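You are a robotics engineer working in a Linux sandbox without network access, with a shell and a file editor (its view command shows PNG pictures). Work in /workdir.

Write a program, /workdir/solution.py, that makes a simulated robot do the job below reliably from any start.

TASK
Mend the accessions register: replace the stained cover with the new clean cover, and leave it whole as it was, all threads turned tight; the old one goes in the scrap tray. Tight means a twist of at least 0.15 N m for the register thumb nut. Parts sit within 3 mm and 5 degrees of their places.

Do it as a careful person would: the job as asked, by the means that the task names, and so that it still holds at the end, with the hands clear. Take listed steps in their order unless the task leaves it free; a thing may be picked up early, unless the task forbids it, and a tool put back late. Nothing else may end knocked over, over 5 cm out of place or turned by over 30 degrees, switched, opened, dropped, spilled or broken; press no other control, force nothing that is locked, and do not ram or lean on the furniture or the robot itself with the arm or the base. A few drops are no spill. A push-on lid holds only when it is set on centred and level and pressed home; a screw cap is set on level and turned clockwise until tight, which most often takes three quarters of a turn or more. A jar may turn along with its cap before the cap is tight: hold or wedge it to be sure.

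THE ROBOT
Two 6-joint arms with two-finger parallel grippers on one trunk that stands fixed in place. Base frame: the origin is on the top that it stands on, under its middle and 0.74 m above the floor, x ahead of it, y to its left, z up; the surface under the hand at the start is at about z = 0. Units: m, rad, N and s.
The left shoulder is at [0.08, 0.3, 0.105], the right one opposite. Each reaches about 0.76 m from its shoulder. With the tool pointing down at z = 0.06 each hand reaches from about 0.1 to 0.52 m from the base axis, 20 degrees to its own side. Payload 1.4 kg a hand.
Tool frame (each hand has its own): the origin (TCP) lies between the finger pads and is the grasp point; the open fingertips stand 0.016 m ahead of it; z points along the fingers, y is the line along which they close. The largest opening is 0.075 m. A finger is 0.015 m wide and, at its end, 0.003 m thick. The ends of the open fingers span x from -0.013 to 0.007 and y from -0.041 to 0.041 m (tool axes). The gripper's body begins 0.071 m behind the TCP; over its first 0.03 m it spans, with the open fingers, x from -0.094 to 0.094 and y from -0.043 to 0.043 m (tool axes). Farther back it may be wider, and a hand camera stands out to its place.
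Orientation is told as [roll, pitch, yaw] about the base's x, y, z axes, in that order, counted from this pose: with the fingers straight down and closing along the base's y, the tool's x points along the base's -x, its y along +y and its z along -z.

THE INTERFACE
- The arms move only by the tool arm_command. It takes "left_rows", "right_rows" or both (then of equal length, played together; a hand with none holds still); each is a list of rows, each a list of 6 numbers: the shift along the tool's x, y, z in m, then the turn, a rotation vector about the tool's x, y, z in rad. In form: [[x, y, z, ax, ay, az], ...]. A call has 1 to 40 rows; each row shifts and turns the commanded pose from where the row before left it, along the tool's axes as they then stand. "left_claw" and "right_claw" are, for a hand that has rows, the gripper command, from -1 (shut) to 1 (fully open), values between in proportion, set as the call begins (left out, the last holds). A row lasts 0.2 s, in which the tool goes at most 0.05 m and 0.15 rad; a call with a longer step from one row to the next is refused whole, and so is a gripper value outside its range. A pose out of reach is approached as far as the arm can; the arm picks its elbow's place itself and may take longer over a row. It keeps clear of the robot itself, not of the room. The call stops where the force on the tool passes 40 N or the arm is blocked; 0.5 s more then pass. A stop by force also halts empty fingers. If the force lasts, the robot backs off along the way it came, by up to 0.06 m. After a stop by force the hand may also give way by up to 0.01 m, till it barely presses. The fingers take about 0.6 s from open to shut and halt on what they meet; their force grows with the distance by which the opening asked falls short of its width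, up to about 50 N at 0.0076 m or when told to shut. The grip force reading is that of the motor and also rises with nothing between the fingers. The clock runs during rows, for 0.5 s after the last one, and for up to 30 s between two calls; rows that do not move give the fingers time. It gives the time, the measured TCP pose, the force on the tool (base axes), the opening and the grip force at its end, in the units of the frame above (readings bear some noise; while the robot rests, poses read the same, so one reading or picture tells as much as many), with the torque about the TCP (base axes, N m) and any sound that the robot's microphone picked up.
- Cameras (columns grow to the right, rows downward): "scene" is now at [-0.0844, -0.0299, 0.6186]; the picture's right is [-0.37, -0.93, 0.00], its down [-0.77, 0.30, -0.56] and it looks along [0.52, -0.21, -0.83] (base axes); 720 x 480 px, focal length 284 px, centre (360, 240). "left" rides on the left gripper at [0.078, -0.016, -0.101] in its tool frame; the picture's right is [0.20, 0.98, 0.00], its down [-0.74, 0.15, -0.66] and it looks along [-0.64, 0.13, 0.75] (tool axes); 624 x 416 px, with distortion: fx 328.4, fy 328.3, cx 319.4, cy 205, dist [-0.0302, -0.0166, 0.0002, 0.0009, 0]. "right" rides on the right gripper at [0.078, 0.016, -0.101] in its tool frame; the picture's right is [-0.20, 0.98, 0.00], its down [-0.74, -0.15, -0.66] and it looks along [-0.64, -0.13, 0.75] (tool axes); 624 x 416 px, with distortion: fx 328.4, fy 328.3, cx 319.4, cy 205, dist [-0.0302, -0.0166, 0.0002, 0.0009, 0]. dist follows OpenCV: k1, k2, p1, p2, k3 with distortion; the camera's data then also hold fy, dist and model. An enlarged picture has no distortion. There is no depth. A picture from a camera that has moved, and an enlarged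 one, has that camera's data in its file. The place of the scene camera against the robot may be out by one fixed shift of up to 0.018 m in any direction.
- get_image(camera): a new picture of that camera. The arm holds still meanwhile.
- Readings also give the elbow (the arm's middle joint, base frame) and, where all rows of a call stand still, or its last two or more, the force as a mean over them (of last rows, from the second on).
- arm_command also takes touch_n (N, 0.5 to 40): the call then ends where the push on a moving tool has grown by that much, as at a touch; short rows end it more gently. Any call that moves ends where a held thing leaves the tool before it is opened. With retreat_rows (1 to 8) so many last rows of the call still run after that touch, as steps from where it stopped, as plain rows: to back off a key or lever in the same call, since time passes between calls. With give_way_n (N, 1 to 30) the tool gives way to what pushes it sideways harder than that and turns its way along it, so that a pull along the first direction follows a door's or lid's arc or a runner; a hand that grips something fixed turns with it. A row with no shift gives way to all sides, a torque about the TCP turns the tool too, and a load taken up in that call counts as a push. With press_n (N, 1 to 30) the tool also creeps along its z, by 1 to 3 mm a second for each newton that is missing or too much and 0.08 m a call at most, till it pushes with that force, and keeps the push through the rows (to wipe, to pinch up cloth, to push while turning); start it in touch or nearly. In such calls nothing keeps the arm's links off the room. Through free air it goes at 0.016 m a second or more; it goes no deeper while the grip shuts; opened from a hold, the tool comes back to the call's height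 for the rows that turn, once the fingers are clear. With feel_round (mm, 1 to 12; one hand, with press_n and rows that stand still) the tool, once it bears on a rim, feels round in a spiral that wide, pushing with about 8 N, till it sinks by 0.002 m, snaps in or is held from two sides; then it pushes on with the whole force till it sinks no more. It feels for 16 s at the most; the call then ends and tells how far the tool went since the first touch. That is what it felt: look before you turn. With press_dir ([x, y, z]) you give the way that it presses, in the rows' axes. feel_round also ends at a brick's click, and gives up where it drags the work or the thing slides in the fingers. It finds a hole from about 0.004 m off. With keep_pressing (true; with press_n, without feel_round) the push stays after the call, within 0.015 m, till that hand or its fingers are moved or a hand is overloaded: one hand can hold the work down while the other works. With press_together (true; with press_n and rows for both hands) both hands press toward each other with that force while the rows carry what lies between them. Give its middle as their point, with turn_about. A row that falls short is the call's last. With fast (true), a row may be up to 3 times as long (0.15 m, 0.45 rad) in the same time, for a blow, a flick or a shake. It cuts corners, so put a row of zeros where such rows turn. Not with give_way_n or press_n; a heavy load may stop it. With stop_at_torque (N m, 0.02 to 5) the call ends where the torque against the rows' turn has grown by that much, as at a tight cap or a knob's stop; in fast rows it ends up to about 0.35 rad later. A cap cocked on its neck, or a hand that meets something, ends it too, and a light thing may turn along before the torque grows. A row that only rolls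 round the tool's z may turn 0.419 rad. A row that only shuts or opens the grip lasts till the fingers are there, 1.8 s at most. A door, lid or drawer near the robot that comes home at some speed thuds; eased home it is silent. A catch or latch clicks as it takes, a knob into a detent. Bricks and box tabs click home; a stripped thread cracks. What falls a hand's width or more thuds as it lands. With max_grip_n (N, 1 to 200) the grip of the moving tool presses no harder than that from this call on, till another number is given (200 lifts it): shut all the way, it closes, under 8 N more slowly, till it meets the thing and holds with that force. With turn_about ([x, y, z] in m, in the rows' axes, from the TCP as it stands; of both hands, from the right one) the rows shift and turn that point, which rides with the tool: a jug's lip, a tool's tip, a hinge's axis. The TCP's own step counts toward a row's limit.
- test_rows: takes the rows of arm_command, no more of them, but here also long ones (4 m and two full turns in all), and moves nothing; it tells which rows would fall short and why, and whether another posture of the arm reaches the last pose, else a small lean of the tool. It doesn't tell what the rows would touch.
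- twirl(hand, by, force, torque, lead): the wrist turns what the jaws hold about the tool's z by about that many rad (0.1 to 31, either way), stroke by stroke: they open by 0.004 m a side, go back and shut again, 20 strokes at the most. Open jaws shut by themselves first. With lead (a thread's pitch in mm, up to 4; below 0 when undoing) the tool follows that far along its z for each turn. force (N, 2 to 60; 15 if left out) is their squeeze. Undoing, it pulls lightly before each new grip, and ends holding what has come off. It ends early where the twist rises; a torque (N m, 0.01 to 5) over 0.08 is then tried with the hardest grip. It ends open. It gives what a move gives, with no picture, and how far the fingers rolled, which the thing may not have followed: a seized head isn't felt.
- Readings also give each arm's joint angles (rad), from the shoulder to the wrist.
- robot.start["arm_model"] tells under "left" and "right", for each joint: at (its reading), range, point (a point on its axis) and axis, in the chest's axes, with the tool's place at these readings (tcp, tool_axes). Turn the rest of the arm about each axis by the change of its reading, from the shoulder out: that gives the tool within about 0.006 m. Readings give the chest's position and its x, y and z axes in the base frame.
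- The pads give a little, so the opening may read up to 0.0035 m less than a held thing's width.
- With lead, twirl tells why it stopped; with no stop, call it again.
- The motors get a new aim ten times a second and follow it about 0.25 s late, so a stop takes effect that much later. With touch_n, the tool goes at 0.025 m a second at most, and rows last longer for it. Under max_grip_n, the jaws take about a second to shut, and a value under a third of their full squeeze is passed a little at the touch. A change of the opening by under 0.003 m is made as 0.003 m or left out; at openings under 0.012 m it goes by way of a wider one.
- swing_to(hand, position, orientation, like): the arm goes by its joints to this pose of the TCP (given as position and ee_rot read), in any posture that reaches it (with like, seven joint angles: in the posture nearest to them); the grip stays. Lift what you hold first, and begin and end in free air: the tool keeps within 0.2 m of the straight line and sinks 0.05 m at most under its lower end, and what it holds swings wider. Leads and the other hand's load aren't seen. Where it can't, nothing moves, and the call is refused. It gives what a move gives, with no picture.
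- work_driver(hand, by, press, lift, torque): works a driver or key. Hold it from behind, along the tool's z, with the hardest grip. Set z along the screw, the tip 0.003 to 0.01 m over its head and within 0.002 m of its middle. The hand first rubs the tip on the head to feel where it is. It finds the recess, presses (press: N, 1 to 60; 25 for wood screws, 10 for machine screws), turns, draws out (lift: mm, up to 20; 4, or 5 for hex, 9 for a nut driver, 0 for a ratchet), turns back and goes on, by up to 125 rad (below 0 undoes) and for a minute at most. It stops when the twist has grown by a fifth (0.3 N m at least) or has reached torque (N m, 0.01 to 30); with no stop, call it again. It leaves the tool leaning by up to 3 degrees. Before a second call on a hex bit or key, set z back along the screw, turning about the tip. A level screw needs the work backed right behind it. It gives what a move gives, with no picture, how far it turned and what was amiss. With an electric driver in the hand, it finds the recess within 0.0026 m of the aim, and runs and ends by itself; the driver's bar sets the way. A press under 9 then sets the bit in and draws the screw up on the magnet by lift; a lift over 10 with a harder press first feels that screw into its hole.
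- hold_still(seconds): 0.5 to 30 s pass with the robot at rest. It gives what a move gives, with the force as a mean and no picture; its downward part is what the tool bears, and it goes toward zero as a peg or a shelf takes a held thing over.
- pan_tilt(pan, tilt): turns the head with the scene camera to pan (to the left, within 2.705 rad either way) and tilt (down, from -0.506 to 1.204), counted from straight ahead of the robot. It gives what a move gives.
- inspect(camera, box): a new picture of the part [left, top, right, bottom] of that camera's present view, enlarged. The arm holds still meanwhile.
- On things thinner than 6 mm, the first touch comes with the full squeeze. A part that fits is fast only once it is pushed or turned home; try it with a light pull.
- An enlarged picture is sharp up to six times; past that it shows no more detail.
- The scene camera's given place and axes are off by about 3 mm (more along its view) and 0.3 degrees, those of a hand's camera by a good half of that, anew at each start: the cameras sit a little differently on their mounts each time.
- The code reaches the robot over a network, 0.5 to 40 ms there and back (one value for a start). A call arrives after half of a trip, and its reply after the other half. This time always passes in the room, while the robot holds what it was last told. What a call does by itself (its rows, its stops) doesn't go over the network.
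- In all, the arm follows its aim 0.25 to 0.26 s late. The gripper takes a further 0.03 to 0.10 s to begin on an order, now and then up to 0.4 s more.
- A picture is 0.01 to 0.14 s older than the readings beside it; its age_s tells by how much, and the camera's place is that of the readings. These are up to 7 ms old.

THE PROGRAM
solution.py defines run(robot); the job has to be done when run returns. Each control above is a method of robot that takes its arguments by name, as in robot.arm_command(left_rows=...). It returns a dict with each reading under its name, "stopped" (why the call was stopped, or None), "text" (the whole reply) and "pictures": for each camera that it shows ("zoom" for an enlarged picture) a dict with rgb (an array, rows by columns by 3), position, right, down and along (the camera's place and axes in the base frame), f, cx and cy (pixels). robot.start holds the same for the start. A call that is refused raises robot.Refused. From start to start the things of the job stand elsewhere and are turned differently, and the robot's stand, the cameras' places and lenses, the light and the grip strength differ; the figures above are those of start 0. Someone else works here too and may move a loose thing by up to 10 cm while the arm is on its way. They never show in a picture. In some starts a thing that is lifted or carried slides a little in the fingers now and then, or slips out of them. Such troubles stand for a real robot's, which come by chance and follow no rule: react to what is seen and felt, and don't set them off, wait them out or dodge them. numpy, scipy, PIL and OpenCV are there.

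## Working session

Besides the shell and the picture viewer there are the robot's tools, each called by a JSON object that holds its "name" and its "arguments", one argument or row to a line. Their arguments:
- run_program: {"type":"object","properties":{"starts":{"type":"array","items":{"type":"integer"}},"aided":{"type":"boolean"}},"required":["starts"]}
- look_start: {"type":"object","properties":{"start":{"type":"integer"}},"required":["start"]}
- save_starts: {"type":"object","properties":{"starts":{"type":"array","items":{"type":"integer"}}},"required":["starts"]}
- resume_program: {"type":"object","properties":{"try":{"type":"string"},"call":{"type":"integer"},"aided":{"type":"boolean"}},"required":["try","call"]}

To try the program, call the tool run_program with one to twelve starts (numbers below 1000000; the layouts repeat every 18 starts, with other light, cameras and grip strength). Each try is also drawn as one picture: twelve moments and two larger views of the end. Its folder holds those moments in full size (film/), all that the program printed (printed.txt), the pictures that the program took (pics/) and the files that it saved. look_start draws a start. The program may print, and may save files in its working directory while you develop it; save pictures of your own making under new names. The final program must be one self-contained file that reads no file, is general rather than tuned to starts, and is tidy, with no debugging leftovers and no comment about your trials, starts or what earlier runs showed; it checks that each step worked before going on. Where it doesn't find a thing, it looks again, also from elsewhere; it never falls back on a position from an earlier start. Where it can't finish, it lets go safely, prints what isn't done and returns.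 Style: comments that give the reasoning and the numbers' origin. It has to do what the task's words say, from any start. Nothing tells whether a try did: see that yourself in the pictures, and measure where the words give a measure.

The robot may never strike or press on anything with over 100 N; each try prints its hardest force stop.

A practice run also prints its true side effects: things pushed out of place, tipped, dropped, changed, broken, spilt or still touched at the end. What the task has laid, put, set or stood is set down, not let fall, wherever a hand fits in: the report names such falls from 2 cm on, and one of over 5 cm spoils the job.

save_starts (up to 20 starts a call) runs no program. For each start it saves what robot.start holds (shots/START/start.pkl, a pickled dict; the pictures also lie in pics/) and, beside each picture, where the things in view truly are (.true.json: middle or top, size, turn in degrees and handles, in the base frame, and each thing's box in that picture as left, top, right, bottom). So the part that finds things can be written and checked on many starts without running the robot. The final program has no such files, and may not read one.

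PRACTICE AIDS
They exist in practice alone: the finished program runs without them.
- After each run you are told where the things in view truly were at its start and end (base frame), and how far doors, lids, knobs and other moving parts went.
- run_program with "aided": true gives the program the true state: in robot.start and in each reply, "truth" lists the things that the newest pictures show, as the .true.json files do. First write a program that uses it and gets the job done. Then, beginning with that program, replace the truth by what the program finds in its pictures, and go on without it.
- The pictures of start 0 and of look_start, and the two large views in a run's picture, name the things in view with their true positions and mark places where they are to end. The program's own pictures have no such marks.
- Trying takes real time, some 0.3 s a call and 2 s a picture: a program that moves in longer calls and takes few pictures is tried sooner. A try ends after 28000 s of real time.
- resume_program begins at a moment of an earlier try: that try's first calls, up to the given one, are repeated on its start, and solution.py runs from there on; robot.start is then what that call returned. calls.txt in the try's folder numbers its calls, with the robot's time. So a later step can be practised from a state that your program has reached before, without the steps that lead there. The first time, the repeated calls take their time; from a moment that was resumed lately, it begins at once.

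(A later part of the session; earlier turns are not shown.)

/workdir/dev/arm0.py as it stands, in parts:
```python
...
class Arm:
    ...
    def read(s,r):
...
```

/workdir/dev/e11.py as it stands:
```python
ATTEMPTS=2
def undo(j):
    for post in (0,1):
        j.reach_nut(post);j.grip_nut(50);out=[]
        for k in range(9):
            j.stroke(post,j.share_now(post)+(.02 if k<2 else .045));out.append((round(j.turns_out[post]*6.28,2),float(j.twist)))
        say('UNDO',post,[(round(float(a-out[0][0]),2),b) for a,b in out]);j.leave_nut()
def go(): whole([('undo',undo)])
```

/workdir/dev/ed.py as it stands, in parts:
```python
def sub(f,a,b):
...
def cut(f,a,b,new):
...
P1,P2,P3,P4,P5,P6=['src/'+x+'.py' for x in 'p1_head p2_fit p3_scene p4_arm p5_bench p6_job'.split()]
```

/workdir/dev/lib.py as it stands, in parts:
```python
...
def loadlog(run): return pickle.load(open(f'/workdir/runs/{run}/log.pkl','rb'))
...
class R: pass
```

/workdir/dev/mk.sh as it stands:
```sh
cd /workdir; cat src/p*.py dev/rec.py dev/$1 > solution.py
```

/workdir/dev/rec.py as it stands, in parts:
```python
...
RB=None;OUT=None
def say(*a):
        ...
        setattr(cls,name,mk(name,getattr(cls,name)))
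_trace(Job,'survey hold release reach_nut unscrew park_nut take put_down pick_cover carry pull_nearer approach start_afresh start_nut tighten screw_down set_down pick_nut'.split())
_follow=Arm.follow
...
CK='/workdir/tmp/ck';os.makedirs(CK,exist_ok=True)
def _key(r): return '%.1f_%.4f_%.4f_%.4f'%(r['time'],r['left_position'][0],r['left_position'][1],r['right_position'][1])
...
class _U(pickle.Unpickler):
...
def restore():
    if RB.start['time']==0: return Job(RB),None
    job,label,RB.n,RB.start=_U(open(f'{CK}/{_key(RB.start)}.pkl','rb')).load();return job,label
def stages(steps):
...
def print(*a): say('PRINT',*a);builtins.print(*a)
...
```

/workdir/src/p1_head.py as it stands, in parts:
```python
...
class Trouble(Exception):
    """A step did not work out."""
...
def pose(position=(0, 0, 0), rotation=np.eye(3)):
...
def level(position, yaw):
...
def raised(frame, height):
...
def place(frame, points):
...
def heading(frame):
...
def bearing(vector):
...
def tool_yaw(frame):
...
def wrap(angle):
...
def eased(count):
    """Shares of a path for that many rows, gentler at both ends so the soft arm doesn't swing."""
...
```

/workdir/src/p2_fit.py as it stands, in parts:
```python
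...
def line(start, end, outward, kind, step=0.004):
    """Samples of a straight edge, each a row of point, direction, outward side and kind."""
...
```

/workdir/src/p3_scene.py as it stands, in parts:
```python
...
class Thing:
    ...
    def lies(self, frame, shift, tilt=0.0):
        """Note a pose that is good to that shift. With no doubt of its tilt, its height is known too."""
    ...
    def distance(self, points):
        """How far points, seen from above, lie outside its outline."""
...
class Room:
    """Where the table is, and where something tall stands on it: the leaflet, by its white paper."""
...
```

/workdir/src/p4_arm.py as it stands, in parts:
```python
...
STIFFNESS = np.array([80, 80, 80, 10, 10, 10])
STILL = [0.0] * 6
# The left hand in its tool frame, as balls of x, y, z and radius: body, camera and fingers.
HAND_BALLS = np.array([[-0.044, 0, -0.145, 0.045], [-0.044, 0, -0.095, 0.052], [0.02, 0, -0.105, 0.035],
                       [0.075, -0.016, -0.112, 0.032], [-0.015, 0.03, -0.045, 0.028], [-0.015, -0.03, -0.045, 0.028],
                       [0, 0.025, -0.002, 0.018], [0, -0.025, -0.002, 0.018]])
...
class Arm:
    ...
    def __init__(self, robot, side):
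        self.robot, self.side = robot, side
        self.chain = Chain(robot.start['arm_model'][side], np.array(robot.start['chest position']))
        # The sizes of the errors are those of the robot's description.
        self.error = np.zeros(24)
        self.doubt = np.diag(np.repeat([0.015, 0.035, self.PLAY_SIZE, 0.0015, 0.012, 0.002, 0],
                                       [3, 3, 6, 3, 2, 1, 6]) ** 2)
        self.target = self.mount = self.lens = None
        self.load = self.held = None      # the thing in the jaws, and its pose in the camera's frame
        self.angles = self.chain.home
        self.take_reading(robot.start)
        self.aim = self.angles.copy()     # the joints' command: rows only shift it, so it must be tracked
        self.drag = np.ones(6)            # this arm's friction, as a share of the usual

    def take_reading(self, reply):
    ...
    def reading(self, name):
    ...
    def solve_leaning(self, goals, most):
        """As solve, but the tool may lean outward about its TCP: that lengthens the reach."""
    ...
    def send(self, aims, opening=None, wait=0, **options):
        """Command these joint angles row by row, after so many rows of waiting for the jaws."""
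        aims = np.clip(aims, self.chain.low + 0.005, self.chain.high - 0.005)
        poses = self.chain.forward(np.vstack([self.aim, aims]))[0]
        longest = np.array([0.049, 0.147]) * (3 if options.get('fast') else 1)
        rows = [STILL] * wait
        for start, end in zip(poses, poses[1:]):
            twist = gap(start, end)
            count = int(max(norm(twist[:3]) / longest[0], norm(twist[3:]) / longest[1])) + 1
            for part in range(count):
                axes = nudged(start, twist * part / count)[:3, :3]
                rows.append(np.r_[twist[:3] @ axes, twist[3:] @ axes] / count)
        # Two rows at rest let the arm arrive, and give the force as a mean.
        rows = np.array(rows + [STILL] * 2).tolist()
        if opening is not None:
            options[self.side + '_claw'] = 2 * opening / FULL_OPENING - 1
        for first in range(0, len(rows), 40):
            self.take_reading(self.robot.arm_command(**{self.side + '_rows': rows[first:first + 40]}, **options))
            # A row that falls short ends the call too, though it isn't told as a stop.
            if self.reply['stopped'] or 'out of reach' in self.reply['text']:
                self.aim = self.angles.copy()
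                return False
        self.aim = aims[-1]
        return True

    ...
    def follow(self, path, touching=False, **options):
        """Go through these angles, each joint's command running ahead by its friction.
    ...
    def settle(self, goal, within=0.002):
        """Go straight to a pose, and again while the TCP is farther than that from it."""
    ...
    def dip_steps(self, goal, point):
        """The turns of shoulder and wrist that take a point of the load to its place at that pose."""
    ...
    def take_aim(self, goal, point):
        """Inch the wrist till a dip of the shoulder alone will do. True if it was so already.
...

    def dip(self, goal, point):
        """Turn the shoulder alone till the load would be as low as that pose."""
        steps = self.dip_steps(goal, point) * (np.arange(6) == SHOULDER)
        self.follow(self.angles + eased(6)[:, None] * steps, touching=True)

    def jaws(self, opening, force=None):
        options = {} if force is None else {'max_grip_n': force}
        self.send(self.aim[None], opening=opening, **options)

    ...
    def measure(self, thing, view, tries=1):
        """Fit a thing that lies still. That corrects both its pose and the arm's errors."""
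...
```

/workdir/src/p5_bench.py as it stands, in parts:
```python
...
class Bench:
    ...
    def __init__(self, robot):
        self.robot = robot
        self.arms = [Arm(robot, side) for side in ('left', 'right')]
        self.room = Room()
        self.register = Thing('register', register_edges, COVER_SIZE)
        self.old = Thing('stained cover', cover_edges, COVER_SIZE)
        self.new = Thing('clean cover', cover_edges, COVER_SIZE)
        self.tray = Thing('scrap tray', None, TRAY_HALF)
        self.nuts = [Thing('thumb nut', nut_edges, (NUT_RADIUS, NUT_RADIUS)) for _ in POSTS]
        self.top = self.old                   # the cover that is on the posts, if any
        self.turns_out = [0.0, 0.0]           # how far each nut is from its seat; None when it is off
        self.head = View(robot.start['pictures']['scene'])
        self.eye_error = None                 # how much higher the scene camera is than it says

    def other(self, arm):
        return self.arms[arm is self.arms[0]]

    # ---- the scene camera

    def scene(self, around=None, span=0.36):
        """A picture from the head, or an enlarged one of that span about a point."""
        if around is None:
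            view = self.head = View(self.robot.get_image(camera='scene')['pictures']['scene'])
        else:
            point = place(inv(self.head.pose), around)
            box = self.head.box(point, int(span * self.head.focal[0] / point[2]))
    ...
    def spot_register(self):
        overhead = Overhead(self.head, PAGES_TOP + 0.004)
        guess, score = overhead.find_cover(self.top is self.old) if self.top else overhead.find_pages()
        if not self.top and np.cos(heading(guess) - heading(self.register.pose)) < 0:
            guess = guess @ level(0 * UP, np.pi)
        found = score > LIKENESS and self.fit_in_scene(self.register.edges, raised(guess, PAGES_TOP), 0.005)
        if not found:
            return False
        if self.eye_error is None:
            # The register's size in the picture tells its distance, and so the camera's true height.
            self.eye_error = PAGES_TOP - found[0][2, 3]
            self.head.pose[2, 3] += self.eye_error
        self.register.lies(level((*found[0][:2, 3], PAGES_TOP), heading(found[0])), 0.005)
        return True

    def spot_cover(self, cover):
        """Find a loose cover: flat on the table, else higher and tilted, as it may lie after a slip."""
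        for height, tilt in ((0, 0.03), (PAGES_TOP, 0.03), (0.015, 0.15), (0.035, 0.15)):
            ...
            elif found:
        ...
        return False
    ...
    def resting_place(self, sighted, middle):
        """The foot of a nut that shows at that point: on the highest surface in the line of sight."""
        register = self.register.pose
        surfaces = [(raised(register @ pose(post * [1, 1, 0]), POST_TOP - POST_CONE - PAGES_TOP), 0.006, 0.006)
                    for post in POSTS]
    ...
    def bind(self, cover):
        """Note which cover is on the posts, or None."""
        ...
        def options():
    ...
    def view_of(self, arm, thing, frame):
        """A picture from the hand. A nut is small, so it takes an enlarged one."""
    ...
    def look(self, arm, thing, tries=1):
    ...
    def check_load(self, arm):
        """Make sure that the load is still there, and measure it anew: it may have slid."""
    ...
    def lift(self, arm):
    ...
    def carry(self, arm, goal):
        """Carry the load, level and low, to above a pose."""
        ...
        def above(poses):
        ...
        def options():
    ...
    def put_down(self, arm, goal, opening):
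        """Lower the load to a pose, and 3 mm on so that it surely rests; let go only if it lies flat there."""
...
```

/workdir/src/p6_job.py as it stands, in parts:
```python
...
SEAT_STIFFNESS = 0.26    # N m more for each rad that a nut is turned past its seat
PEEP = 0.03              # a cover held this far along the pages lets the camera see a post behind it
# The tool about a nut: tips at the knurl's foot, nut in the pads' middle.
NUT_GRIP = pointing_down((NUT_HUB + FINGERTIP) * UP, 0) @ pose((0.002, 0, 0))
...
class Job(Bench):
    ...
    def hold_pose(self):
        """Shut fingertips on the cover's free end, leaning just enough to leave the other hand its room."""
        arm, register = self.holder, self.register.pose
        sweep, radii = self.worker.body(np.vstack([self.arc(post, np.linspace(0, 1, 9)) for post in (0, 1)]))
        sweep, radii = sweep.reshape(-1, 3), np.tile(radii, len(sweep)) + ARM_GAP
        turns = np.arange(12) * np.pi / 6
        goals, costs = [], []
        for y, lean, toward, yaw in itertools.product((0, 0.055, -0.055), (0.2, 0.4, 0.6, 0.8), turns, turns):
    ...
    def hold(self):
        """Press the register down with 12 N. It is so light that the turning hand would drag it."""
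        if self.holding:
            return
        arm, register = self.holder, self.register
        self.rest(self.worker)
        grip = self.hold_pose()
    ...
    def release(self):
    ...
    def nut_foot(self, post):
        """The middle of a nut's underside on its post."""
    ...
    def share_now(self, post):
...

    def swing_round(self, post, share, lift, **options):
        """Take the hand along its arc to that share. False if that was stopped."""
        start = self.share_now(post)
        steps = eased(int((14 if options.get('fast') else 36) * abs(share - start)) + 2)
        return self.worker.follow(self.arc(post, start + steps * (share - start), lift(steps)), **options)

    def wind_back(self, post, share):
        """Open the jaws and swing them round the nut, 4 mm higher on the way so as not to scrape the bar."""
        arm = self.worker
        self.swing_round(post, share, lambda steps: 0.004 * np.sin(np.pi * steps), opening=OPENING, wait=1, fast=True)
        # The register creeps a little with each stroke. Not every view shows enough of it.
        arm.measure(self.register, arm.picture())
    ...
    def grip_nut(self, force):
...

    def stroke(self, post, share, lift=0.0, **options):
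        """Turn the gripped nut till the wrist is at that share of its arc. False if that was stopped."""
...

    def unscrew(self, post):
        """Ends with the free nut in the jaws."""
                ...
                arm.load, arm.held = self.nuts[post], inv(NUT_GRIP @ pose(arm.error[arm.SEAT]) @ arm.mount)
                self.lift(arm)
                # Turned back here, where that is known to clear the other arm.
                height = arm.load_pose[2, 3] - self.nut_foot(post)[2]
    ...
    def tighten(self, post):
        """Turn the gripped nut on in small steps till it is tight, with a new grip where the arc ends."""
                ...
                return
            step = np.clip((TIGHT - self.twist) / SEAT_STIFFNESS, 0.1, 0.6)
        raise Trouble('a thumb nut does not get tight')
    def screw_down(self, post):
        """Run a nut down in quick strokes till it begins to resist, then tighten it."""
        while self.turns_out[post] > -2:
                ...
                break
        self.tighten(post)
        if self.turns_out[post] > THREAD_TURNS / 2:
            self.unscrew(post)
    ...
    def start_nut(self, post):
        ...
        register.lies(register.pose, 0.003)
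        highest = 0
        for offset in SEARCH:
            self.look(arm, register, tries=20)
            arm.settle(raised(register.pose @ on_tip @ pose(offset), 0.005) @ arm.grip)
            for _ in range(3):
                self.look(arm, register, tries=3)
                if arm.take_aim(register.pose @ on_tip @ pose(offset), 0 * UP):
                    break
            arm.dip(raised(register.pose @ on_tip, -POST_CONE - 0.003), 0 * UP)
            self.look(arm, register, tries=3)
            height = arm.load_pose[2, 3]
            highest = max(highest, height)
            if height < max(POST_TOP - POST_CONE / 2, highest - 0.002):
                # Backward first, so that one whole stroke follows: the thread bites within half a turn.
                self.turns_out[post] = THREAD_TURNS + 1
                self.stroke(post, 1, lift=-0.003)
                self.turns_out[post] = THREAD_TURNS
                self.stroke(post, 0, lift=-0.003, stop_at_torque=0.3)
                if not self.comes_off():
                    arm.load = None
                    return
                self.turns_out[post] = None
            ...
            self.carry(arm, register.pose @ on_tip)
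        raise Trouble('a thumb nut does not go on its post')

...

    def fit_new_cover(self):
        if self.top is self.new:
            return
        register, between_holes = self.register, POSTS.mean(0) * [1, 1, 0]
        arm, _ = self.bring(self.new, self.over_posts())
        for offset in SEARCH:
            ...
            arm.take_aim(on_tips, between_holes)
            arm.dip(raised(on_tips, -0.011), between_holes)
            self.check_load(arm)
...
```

```bash
cd /workdir; cat dev/ed.py; python3 - <<'E'
exec(open('/workdir/dev/ed.py').read())
import re
sub(P4,"STILL = [0.0] * 6\n","""STILL = [0.0] * 6
# A figure for the wrist that takes the fingers up to 4 mm off in every direction, and back through the middle.
JIGGLE = np.sin(np.arange(1, 25)[:, None] * np.pi / 12 * [0, 0, 0, 2, 3, 1]) * [0, 0, 0, 0.02, 0.02, 0.015]
""")
sub(P4,"        self.target = self.mount = self.lens = None\n","        self.other = self.target = self.mount = self.lens = None\n")
cut(P4,"            self.take_reading(self.robot.arm_command(","        self.aim = aims[-1]","""            reply = self.robot.arm_command(**{self.side + '_rows': rows[first:first + 40]}, **options)
            # A stop sets both arms' commands to where they are. A row that falls short does so for one.
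            halted = [self, self.other] if reply['stopped'] else [self] if 'out of reach' in reply['text'] else []
            if halted:
                reply = self.robot.hold_still(seconds=0.5)
            for arm in (self, self.other):
                arm.take_reading(reply)
                arm.aim = arm.angles.copy() if arm in halted else arm.aim
            if halted:
                return False
""")
cut(P4,"    def dip(self, goal, point):","    def jaws(",'''    def dip(self, goal, point, depth):
        """Turn the shoulder alone till the load just bears on that pose, and jiggle it on by that depth."""
        start, shoulder = self.angles, np.arange(6) == SHOULDER
        touch = start + shoulder * self.dip_steps(raised(goal, -0.0015), point)
        end = start + shoulder * self.dip_steps(raised(goal, -depth), point)
        self.follow(start + eased(6)[:, None] * (touch - start), touching=True)
        self.follow(np.linspace(touch, end, len(JIGGLE)) + JIGGLE, touching=True)

    def jiggle(self, goal):
        """Work the load down to a pose. Under a light push it slips off whatever edge it has caught on."""
        end, reached = self.solve_leaning([goal], 0.1)
        if not reached[0]:
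            raise Trouble(f'the {self.side} hand cannot reach')
        self.follow(np.linspace(self.angles, end[0], len(JIGGLE)) + JIGGLE, touching=True)

''')
sub(P5,"        self.room = Room()\n","        self.arms[0].other, self.arms[1].other = self.arms[::-1]\n        self.room = Room()\n")
cut(P5,"    def other(self, arm):","    # ---- the scene camera","")
for P in (P5,P6):
    s=open(P).read();s=re.sub(r"self\.other\(([a-z.]+)\)",r"\1.other",s);open(P,'w').write(s)

sub(P6,"PEEP = 0.03 ","PEEP = 0.04 ")
sub(P6,"""        if self.holding:
            return
        arm, register = self.holder, self.register
""","""        arm, register = self.holder, self.register
        if self.holding and arm.reading('wrist_force')[2] > 7:
            return
        self.release()
""")
cut(P6,"    def swing_round(","    def wind_back(",'''    def swing_round(self, post, share, lift, **options):
        """Take the hand along its arc to that share; a second time if the first is cut short."""
        for _ in range(2):
            start = self.share_now(post)
            steps = eased(int((14 if options.get('fast') else 36) * abs(share - start)) + 2)
            if self.worker.follow(self.arc(post, start + steps * (share - start), lift(steps)), **options):
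                return
        if abs(self.share_now(post) - share) > 0.05:
            raise Trouble('the hand was stopped as it turned')

''')
cut(P6,"    def stroke(","    def unscrew(",'''    def stroke(self, post, share, fast=False):
        """Turn the gripped nut till the wrist is at that share of its arc."""
        arm = self.worker
        before = tool_yaw(arm.tool) - bearing(self.nut_foot(post) - arm.base)
        self.swing_round(post, share, lambda steps: 0, touching=True, fast=fast)
        after = tool_yaw(arm.tool) - bearing(self.nut_foot(post) - arm.base)
        self.turns_out[post] += (wrap(after) - wrap(before)) / (2 * np.pi)

    def comes_off(self):
        """Pull the gripped nut up by 12 mm. The register may come along, so the camera tells if it stays behind."""
        arm, register = self.worker, self.register
        start, lying = arm.tool, register.pose
        arm.line(raised(start, 0.012), step=0.004, lean=0.3, touching=True)
        if arm.width < 0.018:
            raise Trouble('a thumb nut has slipped')
        register.lies(lying, 0.002, tilt=0.04)
        seen = arm.measure(register, self.view_of(arm, register, lying), tries=10)
        risen = (inv(register.pose) @ arm.tool - inv(lying) @ start)[2, 3]
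        register.lies(lying, 0.002)
        # Unseen, the arm's own yielding must tell: the register's weight holds it back by 5 mm or more.
        if risen > (0.004 if seen else 0.008):
            return True
        arm.line(start, step=0.004, lean=0.3, touching=True)
        return False

''')
sub(P6,"step = np.clip((TIGHT - self.twist) / SEAT_STIFFNESS, 0.1, 0.6)","step = np.clip((TIGHT - self.twist) / SEAT_STIFFNESS, 0.1, 0.8)")
cut(P6,'        """Run a nut down in quick strokes','        self.tighten(post)\n        if self.turns_out[post] > THREAD','''        """Run a nut down in quick strokes till it resists or the next one could reach its seat; then tighten it."""
        while self.turns_out[post] > 0.8 and self.twist < 0.2:
            self.wind_back(post, 1)
            self.grip_nut(30)
            self.stroke(post, 0, fast=True)
''')
cut(P6,"        highest = 0\n","        raise Trouble('a thumb nut does not go on","""        for offset in SEARCH:
            self.look(arm, register, tries=20)
            arm.settle(raised(register.pose @ on_tip @ pose(offset), 0.005) @ arm.grip)
            for _ in range(3):
                self.look(arm, register, tries=3)
                if arm.take_aim(register.pose @ on_tip @ pose(offset), 0 * UP):
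                    break
            self.turns_out[post] = THREAD_TURNS
            arm.dip(register.pose @ on_tip, 0 * UP, POST_CONE + 0.003)
            # Once the nut is over the cone, 0.1 rad clockwise makes its thread bite.
            arm.send(arm.aim + eased(4)[:, None] * 0.3 * -np.sign(arm.chain.axes[WRIST_ROLL, 2]) * np.eye(6)[WRIST_ROLL])
            self.look(arm, register, tries=3)
            if not self.comes_off():
                arm.load = None
                self.stroke(post, 0)
                return
            self.turns_out[post] = None
            self.lift(arm)
            self.carry(arm, register.pose @ on_tip)
""")
cut(P6,"            arm.dip(raised(on_tips, -0.011)","            self.lift(arm)\n        raise Trouble('the clean cover does not go","""            arm.dip(on_tips, between_holes, 0.008)
            self.check_load(arm)
            if place(arm.load_pose, POSTS * [1, 1, 0])[:, 2].max() < POST_TOP - 0.003 and self.slide_down(arm):
                self.bind(self.new)
                self.put_down(arm, register.pose, OPENING)
                self.look(arm, register, tries=20)
                return
""")
sub(P6,"    def fit_new_cover(self):",'''    def slide_down(self, arm):
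        """Lower a cover whose holes have found the posts, 6 mm at a time: pushed harder, it binds on them."""
        for _ in range(10):
            between_holes = POSTS.mean(0) * [1, 1, 0]
            middle = place(arm.load_pose, between_holes)
            flat = level(middle, heading(arm.load_pose)) @ pose(-between_holes)
            if middle[2] < PAGES_TOP + 0.004:
                self.register.lies(raised(flat, PAGES_TOP - middle[2]), 0.003)
                return True
            arm.jiggle(raised(flat, -0.006) @ arm.grip)
        return False

    def fit_new_cover(self):''')
E
python3 - <<'E'
exec(open('/workdir/dev/lib.py').read())
D=loadlog('015_start20');rb=R();rb.start=D['start']
for s in ('left','right'): print(Arm(rb,s).chain.axes)
E
```

```text
def sub(f,a,b):
    s=open('/workdir/'+f).read();assert s.count(a)==1,(f,a,s.count(a));open('/workdir/'+f,'w').write(s.replace(a,b))
def cut(f,a,b,new):
    s=open('/workdir/'+f).read();i=s.index(a);j=s.index(b,i) if b else len(s);open('/workdir/'+f,'w').write(s[:i]+new+s[j:])
P1,P2,P3,P4,P5,P6=['src/'+x+'.py' for x in 'p1_head p2_fit p3_scene p4_arm p5_bench p6_job'.split()]
[[ 0.     0.    -1.   ]
 [ 0.013  1.     0.   ]
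 [ 0.013  1.     0.   ]
 [ 0.013  1.     0.   ]
 [ 1.    -0.013 -0.009]
 [ 0.009  0.017  1.   ]]
[[ 0.     0.     1.   ]
 [-0.011  1.     0.   ]
 [-0.011  1.     0.   ]
 [-0.011  1.     0.   ]
 [-1.    -0.011  0.02 ]
 [-0.02   0.014 -1.   ]]
```

```bash
cd /workdir; python3 - <<'E'
exec(open('/workdir/dev/ed.py').read())
sub(P6,"            arm.send(arm.aim + eased(4)[:, None] * 0.3 * -np.sign(arm.chain.axes[WRIST_ROLL, 2]) * np.eye(6)[WRIST_ROLL])\n","            arm.roll(-0.3)\n")
sub(P4,"    def jaws(",'''    def roll(self, angle):
        """Turn the wrist alone, counter-clockwise as seen from above."""
        turn = angle * self.chain.axes[:, 2] * (np.arange(6) == WRIST_ROLL)
        self.send(self.aim + eased(4)[:, None] * turn)

    def jaws(''')
sub(P6,"""            if place(arm.load_pose, POSTS * [1, 1, 0])[:, 2].max() < POST_TOP - 0.003 and self.slide_down(arm):
                self.bind(self.new)
                self.put_down(arm, register.pose, OPENING)
""","""            if place(arm.load_pose, BETWEEN_HOLES)[2] < POST_TOP - 0.0035 and self.slide_down(arm):
                self.put_down(arm, register.pose, OPENING)
                self.bind(self.new)
""")
sub(P6,"            between_holes = POSTS.mean(0) * [1, 1, 0]\n","")
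sub(P6,"        register, between_holes = self.register, POSTS.mean(0) * [1, 1, 0]\n","        register = self.register\n")
s=open(P6).read().replace('between_holes','BETWEEN_HOLES');open(P6,'w').write(s)
sub(P6,"# The tool about a nut:","BETWEEN_HOLES = np.array([BAR_X, 0, 0])\n# The tool about a nut:")
sub(P5,"""        if not found:
            return False
        if self.eye_error""","""        if not found:
            return not self.top and self.spot_cover_on_pages()
        if self.eye_error""")
sub(P5,"    def spot_cover(self, cover):",'''    def spot_cover_on_pages(self):
        """A loose cover may hide the register. If it lies flat and square on it, it is on the posts."""
        for cover in (self.new, self.old):
            if self.spot_cover(cover) and cover.pose[2, 3] > 0.008 and self.register.distance(cover.pose[:3, 3]) < 0.06:
                if (abs(gap(self.register.pose, cover.pose)) < [0.008, 0.008, 0.004, 0.03, 0.03, 0.05]).all():
                    self.bind(cover)
                return True
        return False

    def spot_cover(self, cover):''')
# dev tracing
sub('dev/rec.py',"set_down pick_nut'","set_down pick_nut slide_down'")
s=open('dev/rec.py').read()+'''_tg=Job.tighten
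def _tg2(s,post):
    a=s.turns_out[post];_tg(s,post);say('  TIGHTENED',post,float(a),'->',float(s.turns_out[post]),float(s.twist))
Job.tighten=_tg2
_co=Job.comes_off
def _co2(s):
    r=_co(s);say('  comes_off',r);return r
Job.comes_off=_co2
''';open('dev/rec.py','w').write(s)
# old checkpoints lack Arm.other
sub('dev/rec.py',"job,label,RB.n,RB.start=_U(open(f'{CK}/{_key(RB.start)}.pkl','rb')).load();return job,label","job,label,RB.n,RB.start=_U(open(f'{CK}/{_key(RB.start)}.pkl','rb')).load();job.arms[0].other,job.arms[1].other=job.arms[::-1];return job,label")
E
bash dev/mk.sh e11.py; python3 -c "import ast;ast.parse(open('/workdir/solution.py').read())"; grep CHECKPOINT runs/015_start20/trace.txt
```

```text
[7 16] CHECKPOINT find_things call 7
[8 17] CHECKPOINT draw_near_new_cover call 8
[140 322] CHECKPOINT take_nuts_off call 140
[175 385] CHECKPOINT scrap_old_cover call 175
```

{"name": "resume_program", "arguments": {
  "try": "015_start20",
  "call": 175
}}

```text
start 20: the program ran to its end; ended at 385 s after 0 calls; force stops 0; side effects: none; picture: runs/025_start20/film.png
truly, at the start (base frame, m): accessions register middle [0.347, 0.01, 0.023], turned -85.0 degrees; clean cover middle [0.299, 0.289, 0.007], turned 69.0 degrees; register thumb nut middle [0.297, 0.097, 0.042], turned -85.0 degrees; register thumb nut middle [0.38, 0.105, 0.042], turned -85.0 degrees; stained cover middle [0.347, 0.01, 0.029], turned -85.0 degrees; scrap tray top [0.34, -0.28, 0.004], turned -90.0 degrees; scrap tray middle [0.34, -0.28, 0.012], turned -90.0 degrees; register leaflet middle [0.604, 0.128, 0.133], turned -91.0 degrees
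truly, at the end (base frame, m): accessions register middle [0.349, 0.011, 0.023], turned -86.0 degrees; clean cover middle [0.299, 0.289, 0.007], turned 69.0 degrees; register thumb nut middle [0.215, 0.104, 0.007], turned 23.0 degrees; register thumb nut middle [0.395, 0.168, 0.007], turned 51.0 degrees; stained cover middle [0.34, -0.291, 0.011], turned -90.0 degrees; scrap tray top [0.34, -0.28, 0.004], turned -90.0 degrees; scrap tray middle [0.34, -0.28, 0.012], turned -90.0 degrees
_things draw_near_new_cover take_nuts_off scrap_old_cover fit_new_cover put_nuts_on tighten_in_turn check_all
  File "solution.py", line 1893, in stages
    job,label=restore();names=[n for n,_ in steps]
  File "solution.py", line 1891, in restore
    job,label,RB.n,RB.start=_U(open(f'{CK}/{_key(RB.start)}.pkl','rb')).load();job.arms[0].other,job.arms[1].other=job.arms[::-1];return job,label
FileNotFoundError: [Errno 2] No such file or directory: '/workdir/tmp/ck/384.9_0.2343_0.3010_-0.3031.pkl'
```

```bash
cd /workdir; ls; ls tmp/ck 2>/dev/null; wc -l src/*.py dev/rec.py dev/e11.py; ls runs | tail -20
```

```text
dev
mont.py
pics
runs
shots
solution.py
src
start0
tmp
14.5_0.2359_0.3012_-0.3045.pkl
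14.7_0.2319_0.3020_-0.3050.pkl
14.8_0.2359_0.3012_-0.3045.pkl
15.8_0.2364_0.3031_-0.3025.pkl
16.1_0.2328_0.3041_-0.3032.pkl
16.1_0.2369_0.3028_-0.3023.pkl
17.2_0.2364_0.3031_-0.3025.pkl
17.5_0.2328_0.3041_-0.3032.pkl
17.5_0.2369_0.3028_-0.3023.pkl
179.7_0.2040_0.0850_-0.0767.pkl
206.1_0.2097_0.0780_-0.0755.pkl
251.4_0.3039_0.2241_0.0723.pkl
317.3_0.4038_0.1634_-0.0759.pkl
322.2_0.3872_0.1679_-0.0717.pkl
366.1_0.2795_0.3095_0.0697.pkl
367.2_0.2356_0.2960_-0.1972.pkl
382.1_0.3442_0.0624_-0.3009.pkl
384.9_0.2341_0.3010_-0.3030.pkl
41.6_0.5278_0.4010_-0.3045.pkl
41.9_0.5400_0.4014_-0.3045.pkl
42.0_0.5294_0.3943_-0.3050.pkl
425.8_0.2359_0.3044_-0.2985.pkl
491.5_0.4466_0.1848_-0.2985.pkl
  122 src/p1_head.py
  217 src/p2_fit.py
  163 src/p3_scene.py
  367 src/p4_arm.py
  351 src/p5_bench.py
  608 src/p6_job.py
  102 dev/rec.py
    8 dev/e11.py
 1938 total
012_start33
012_start6
012_start8
012_start9
013_start20
013_start31
014_start20
014_start31
015_start20
015_start31
016_start20
017_start20
018_start20
019_start20
020_start20
021_start31
022_start31
023_start31
024_start31
025_start20
```

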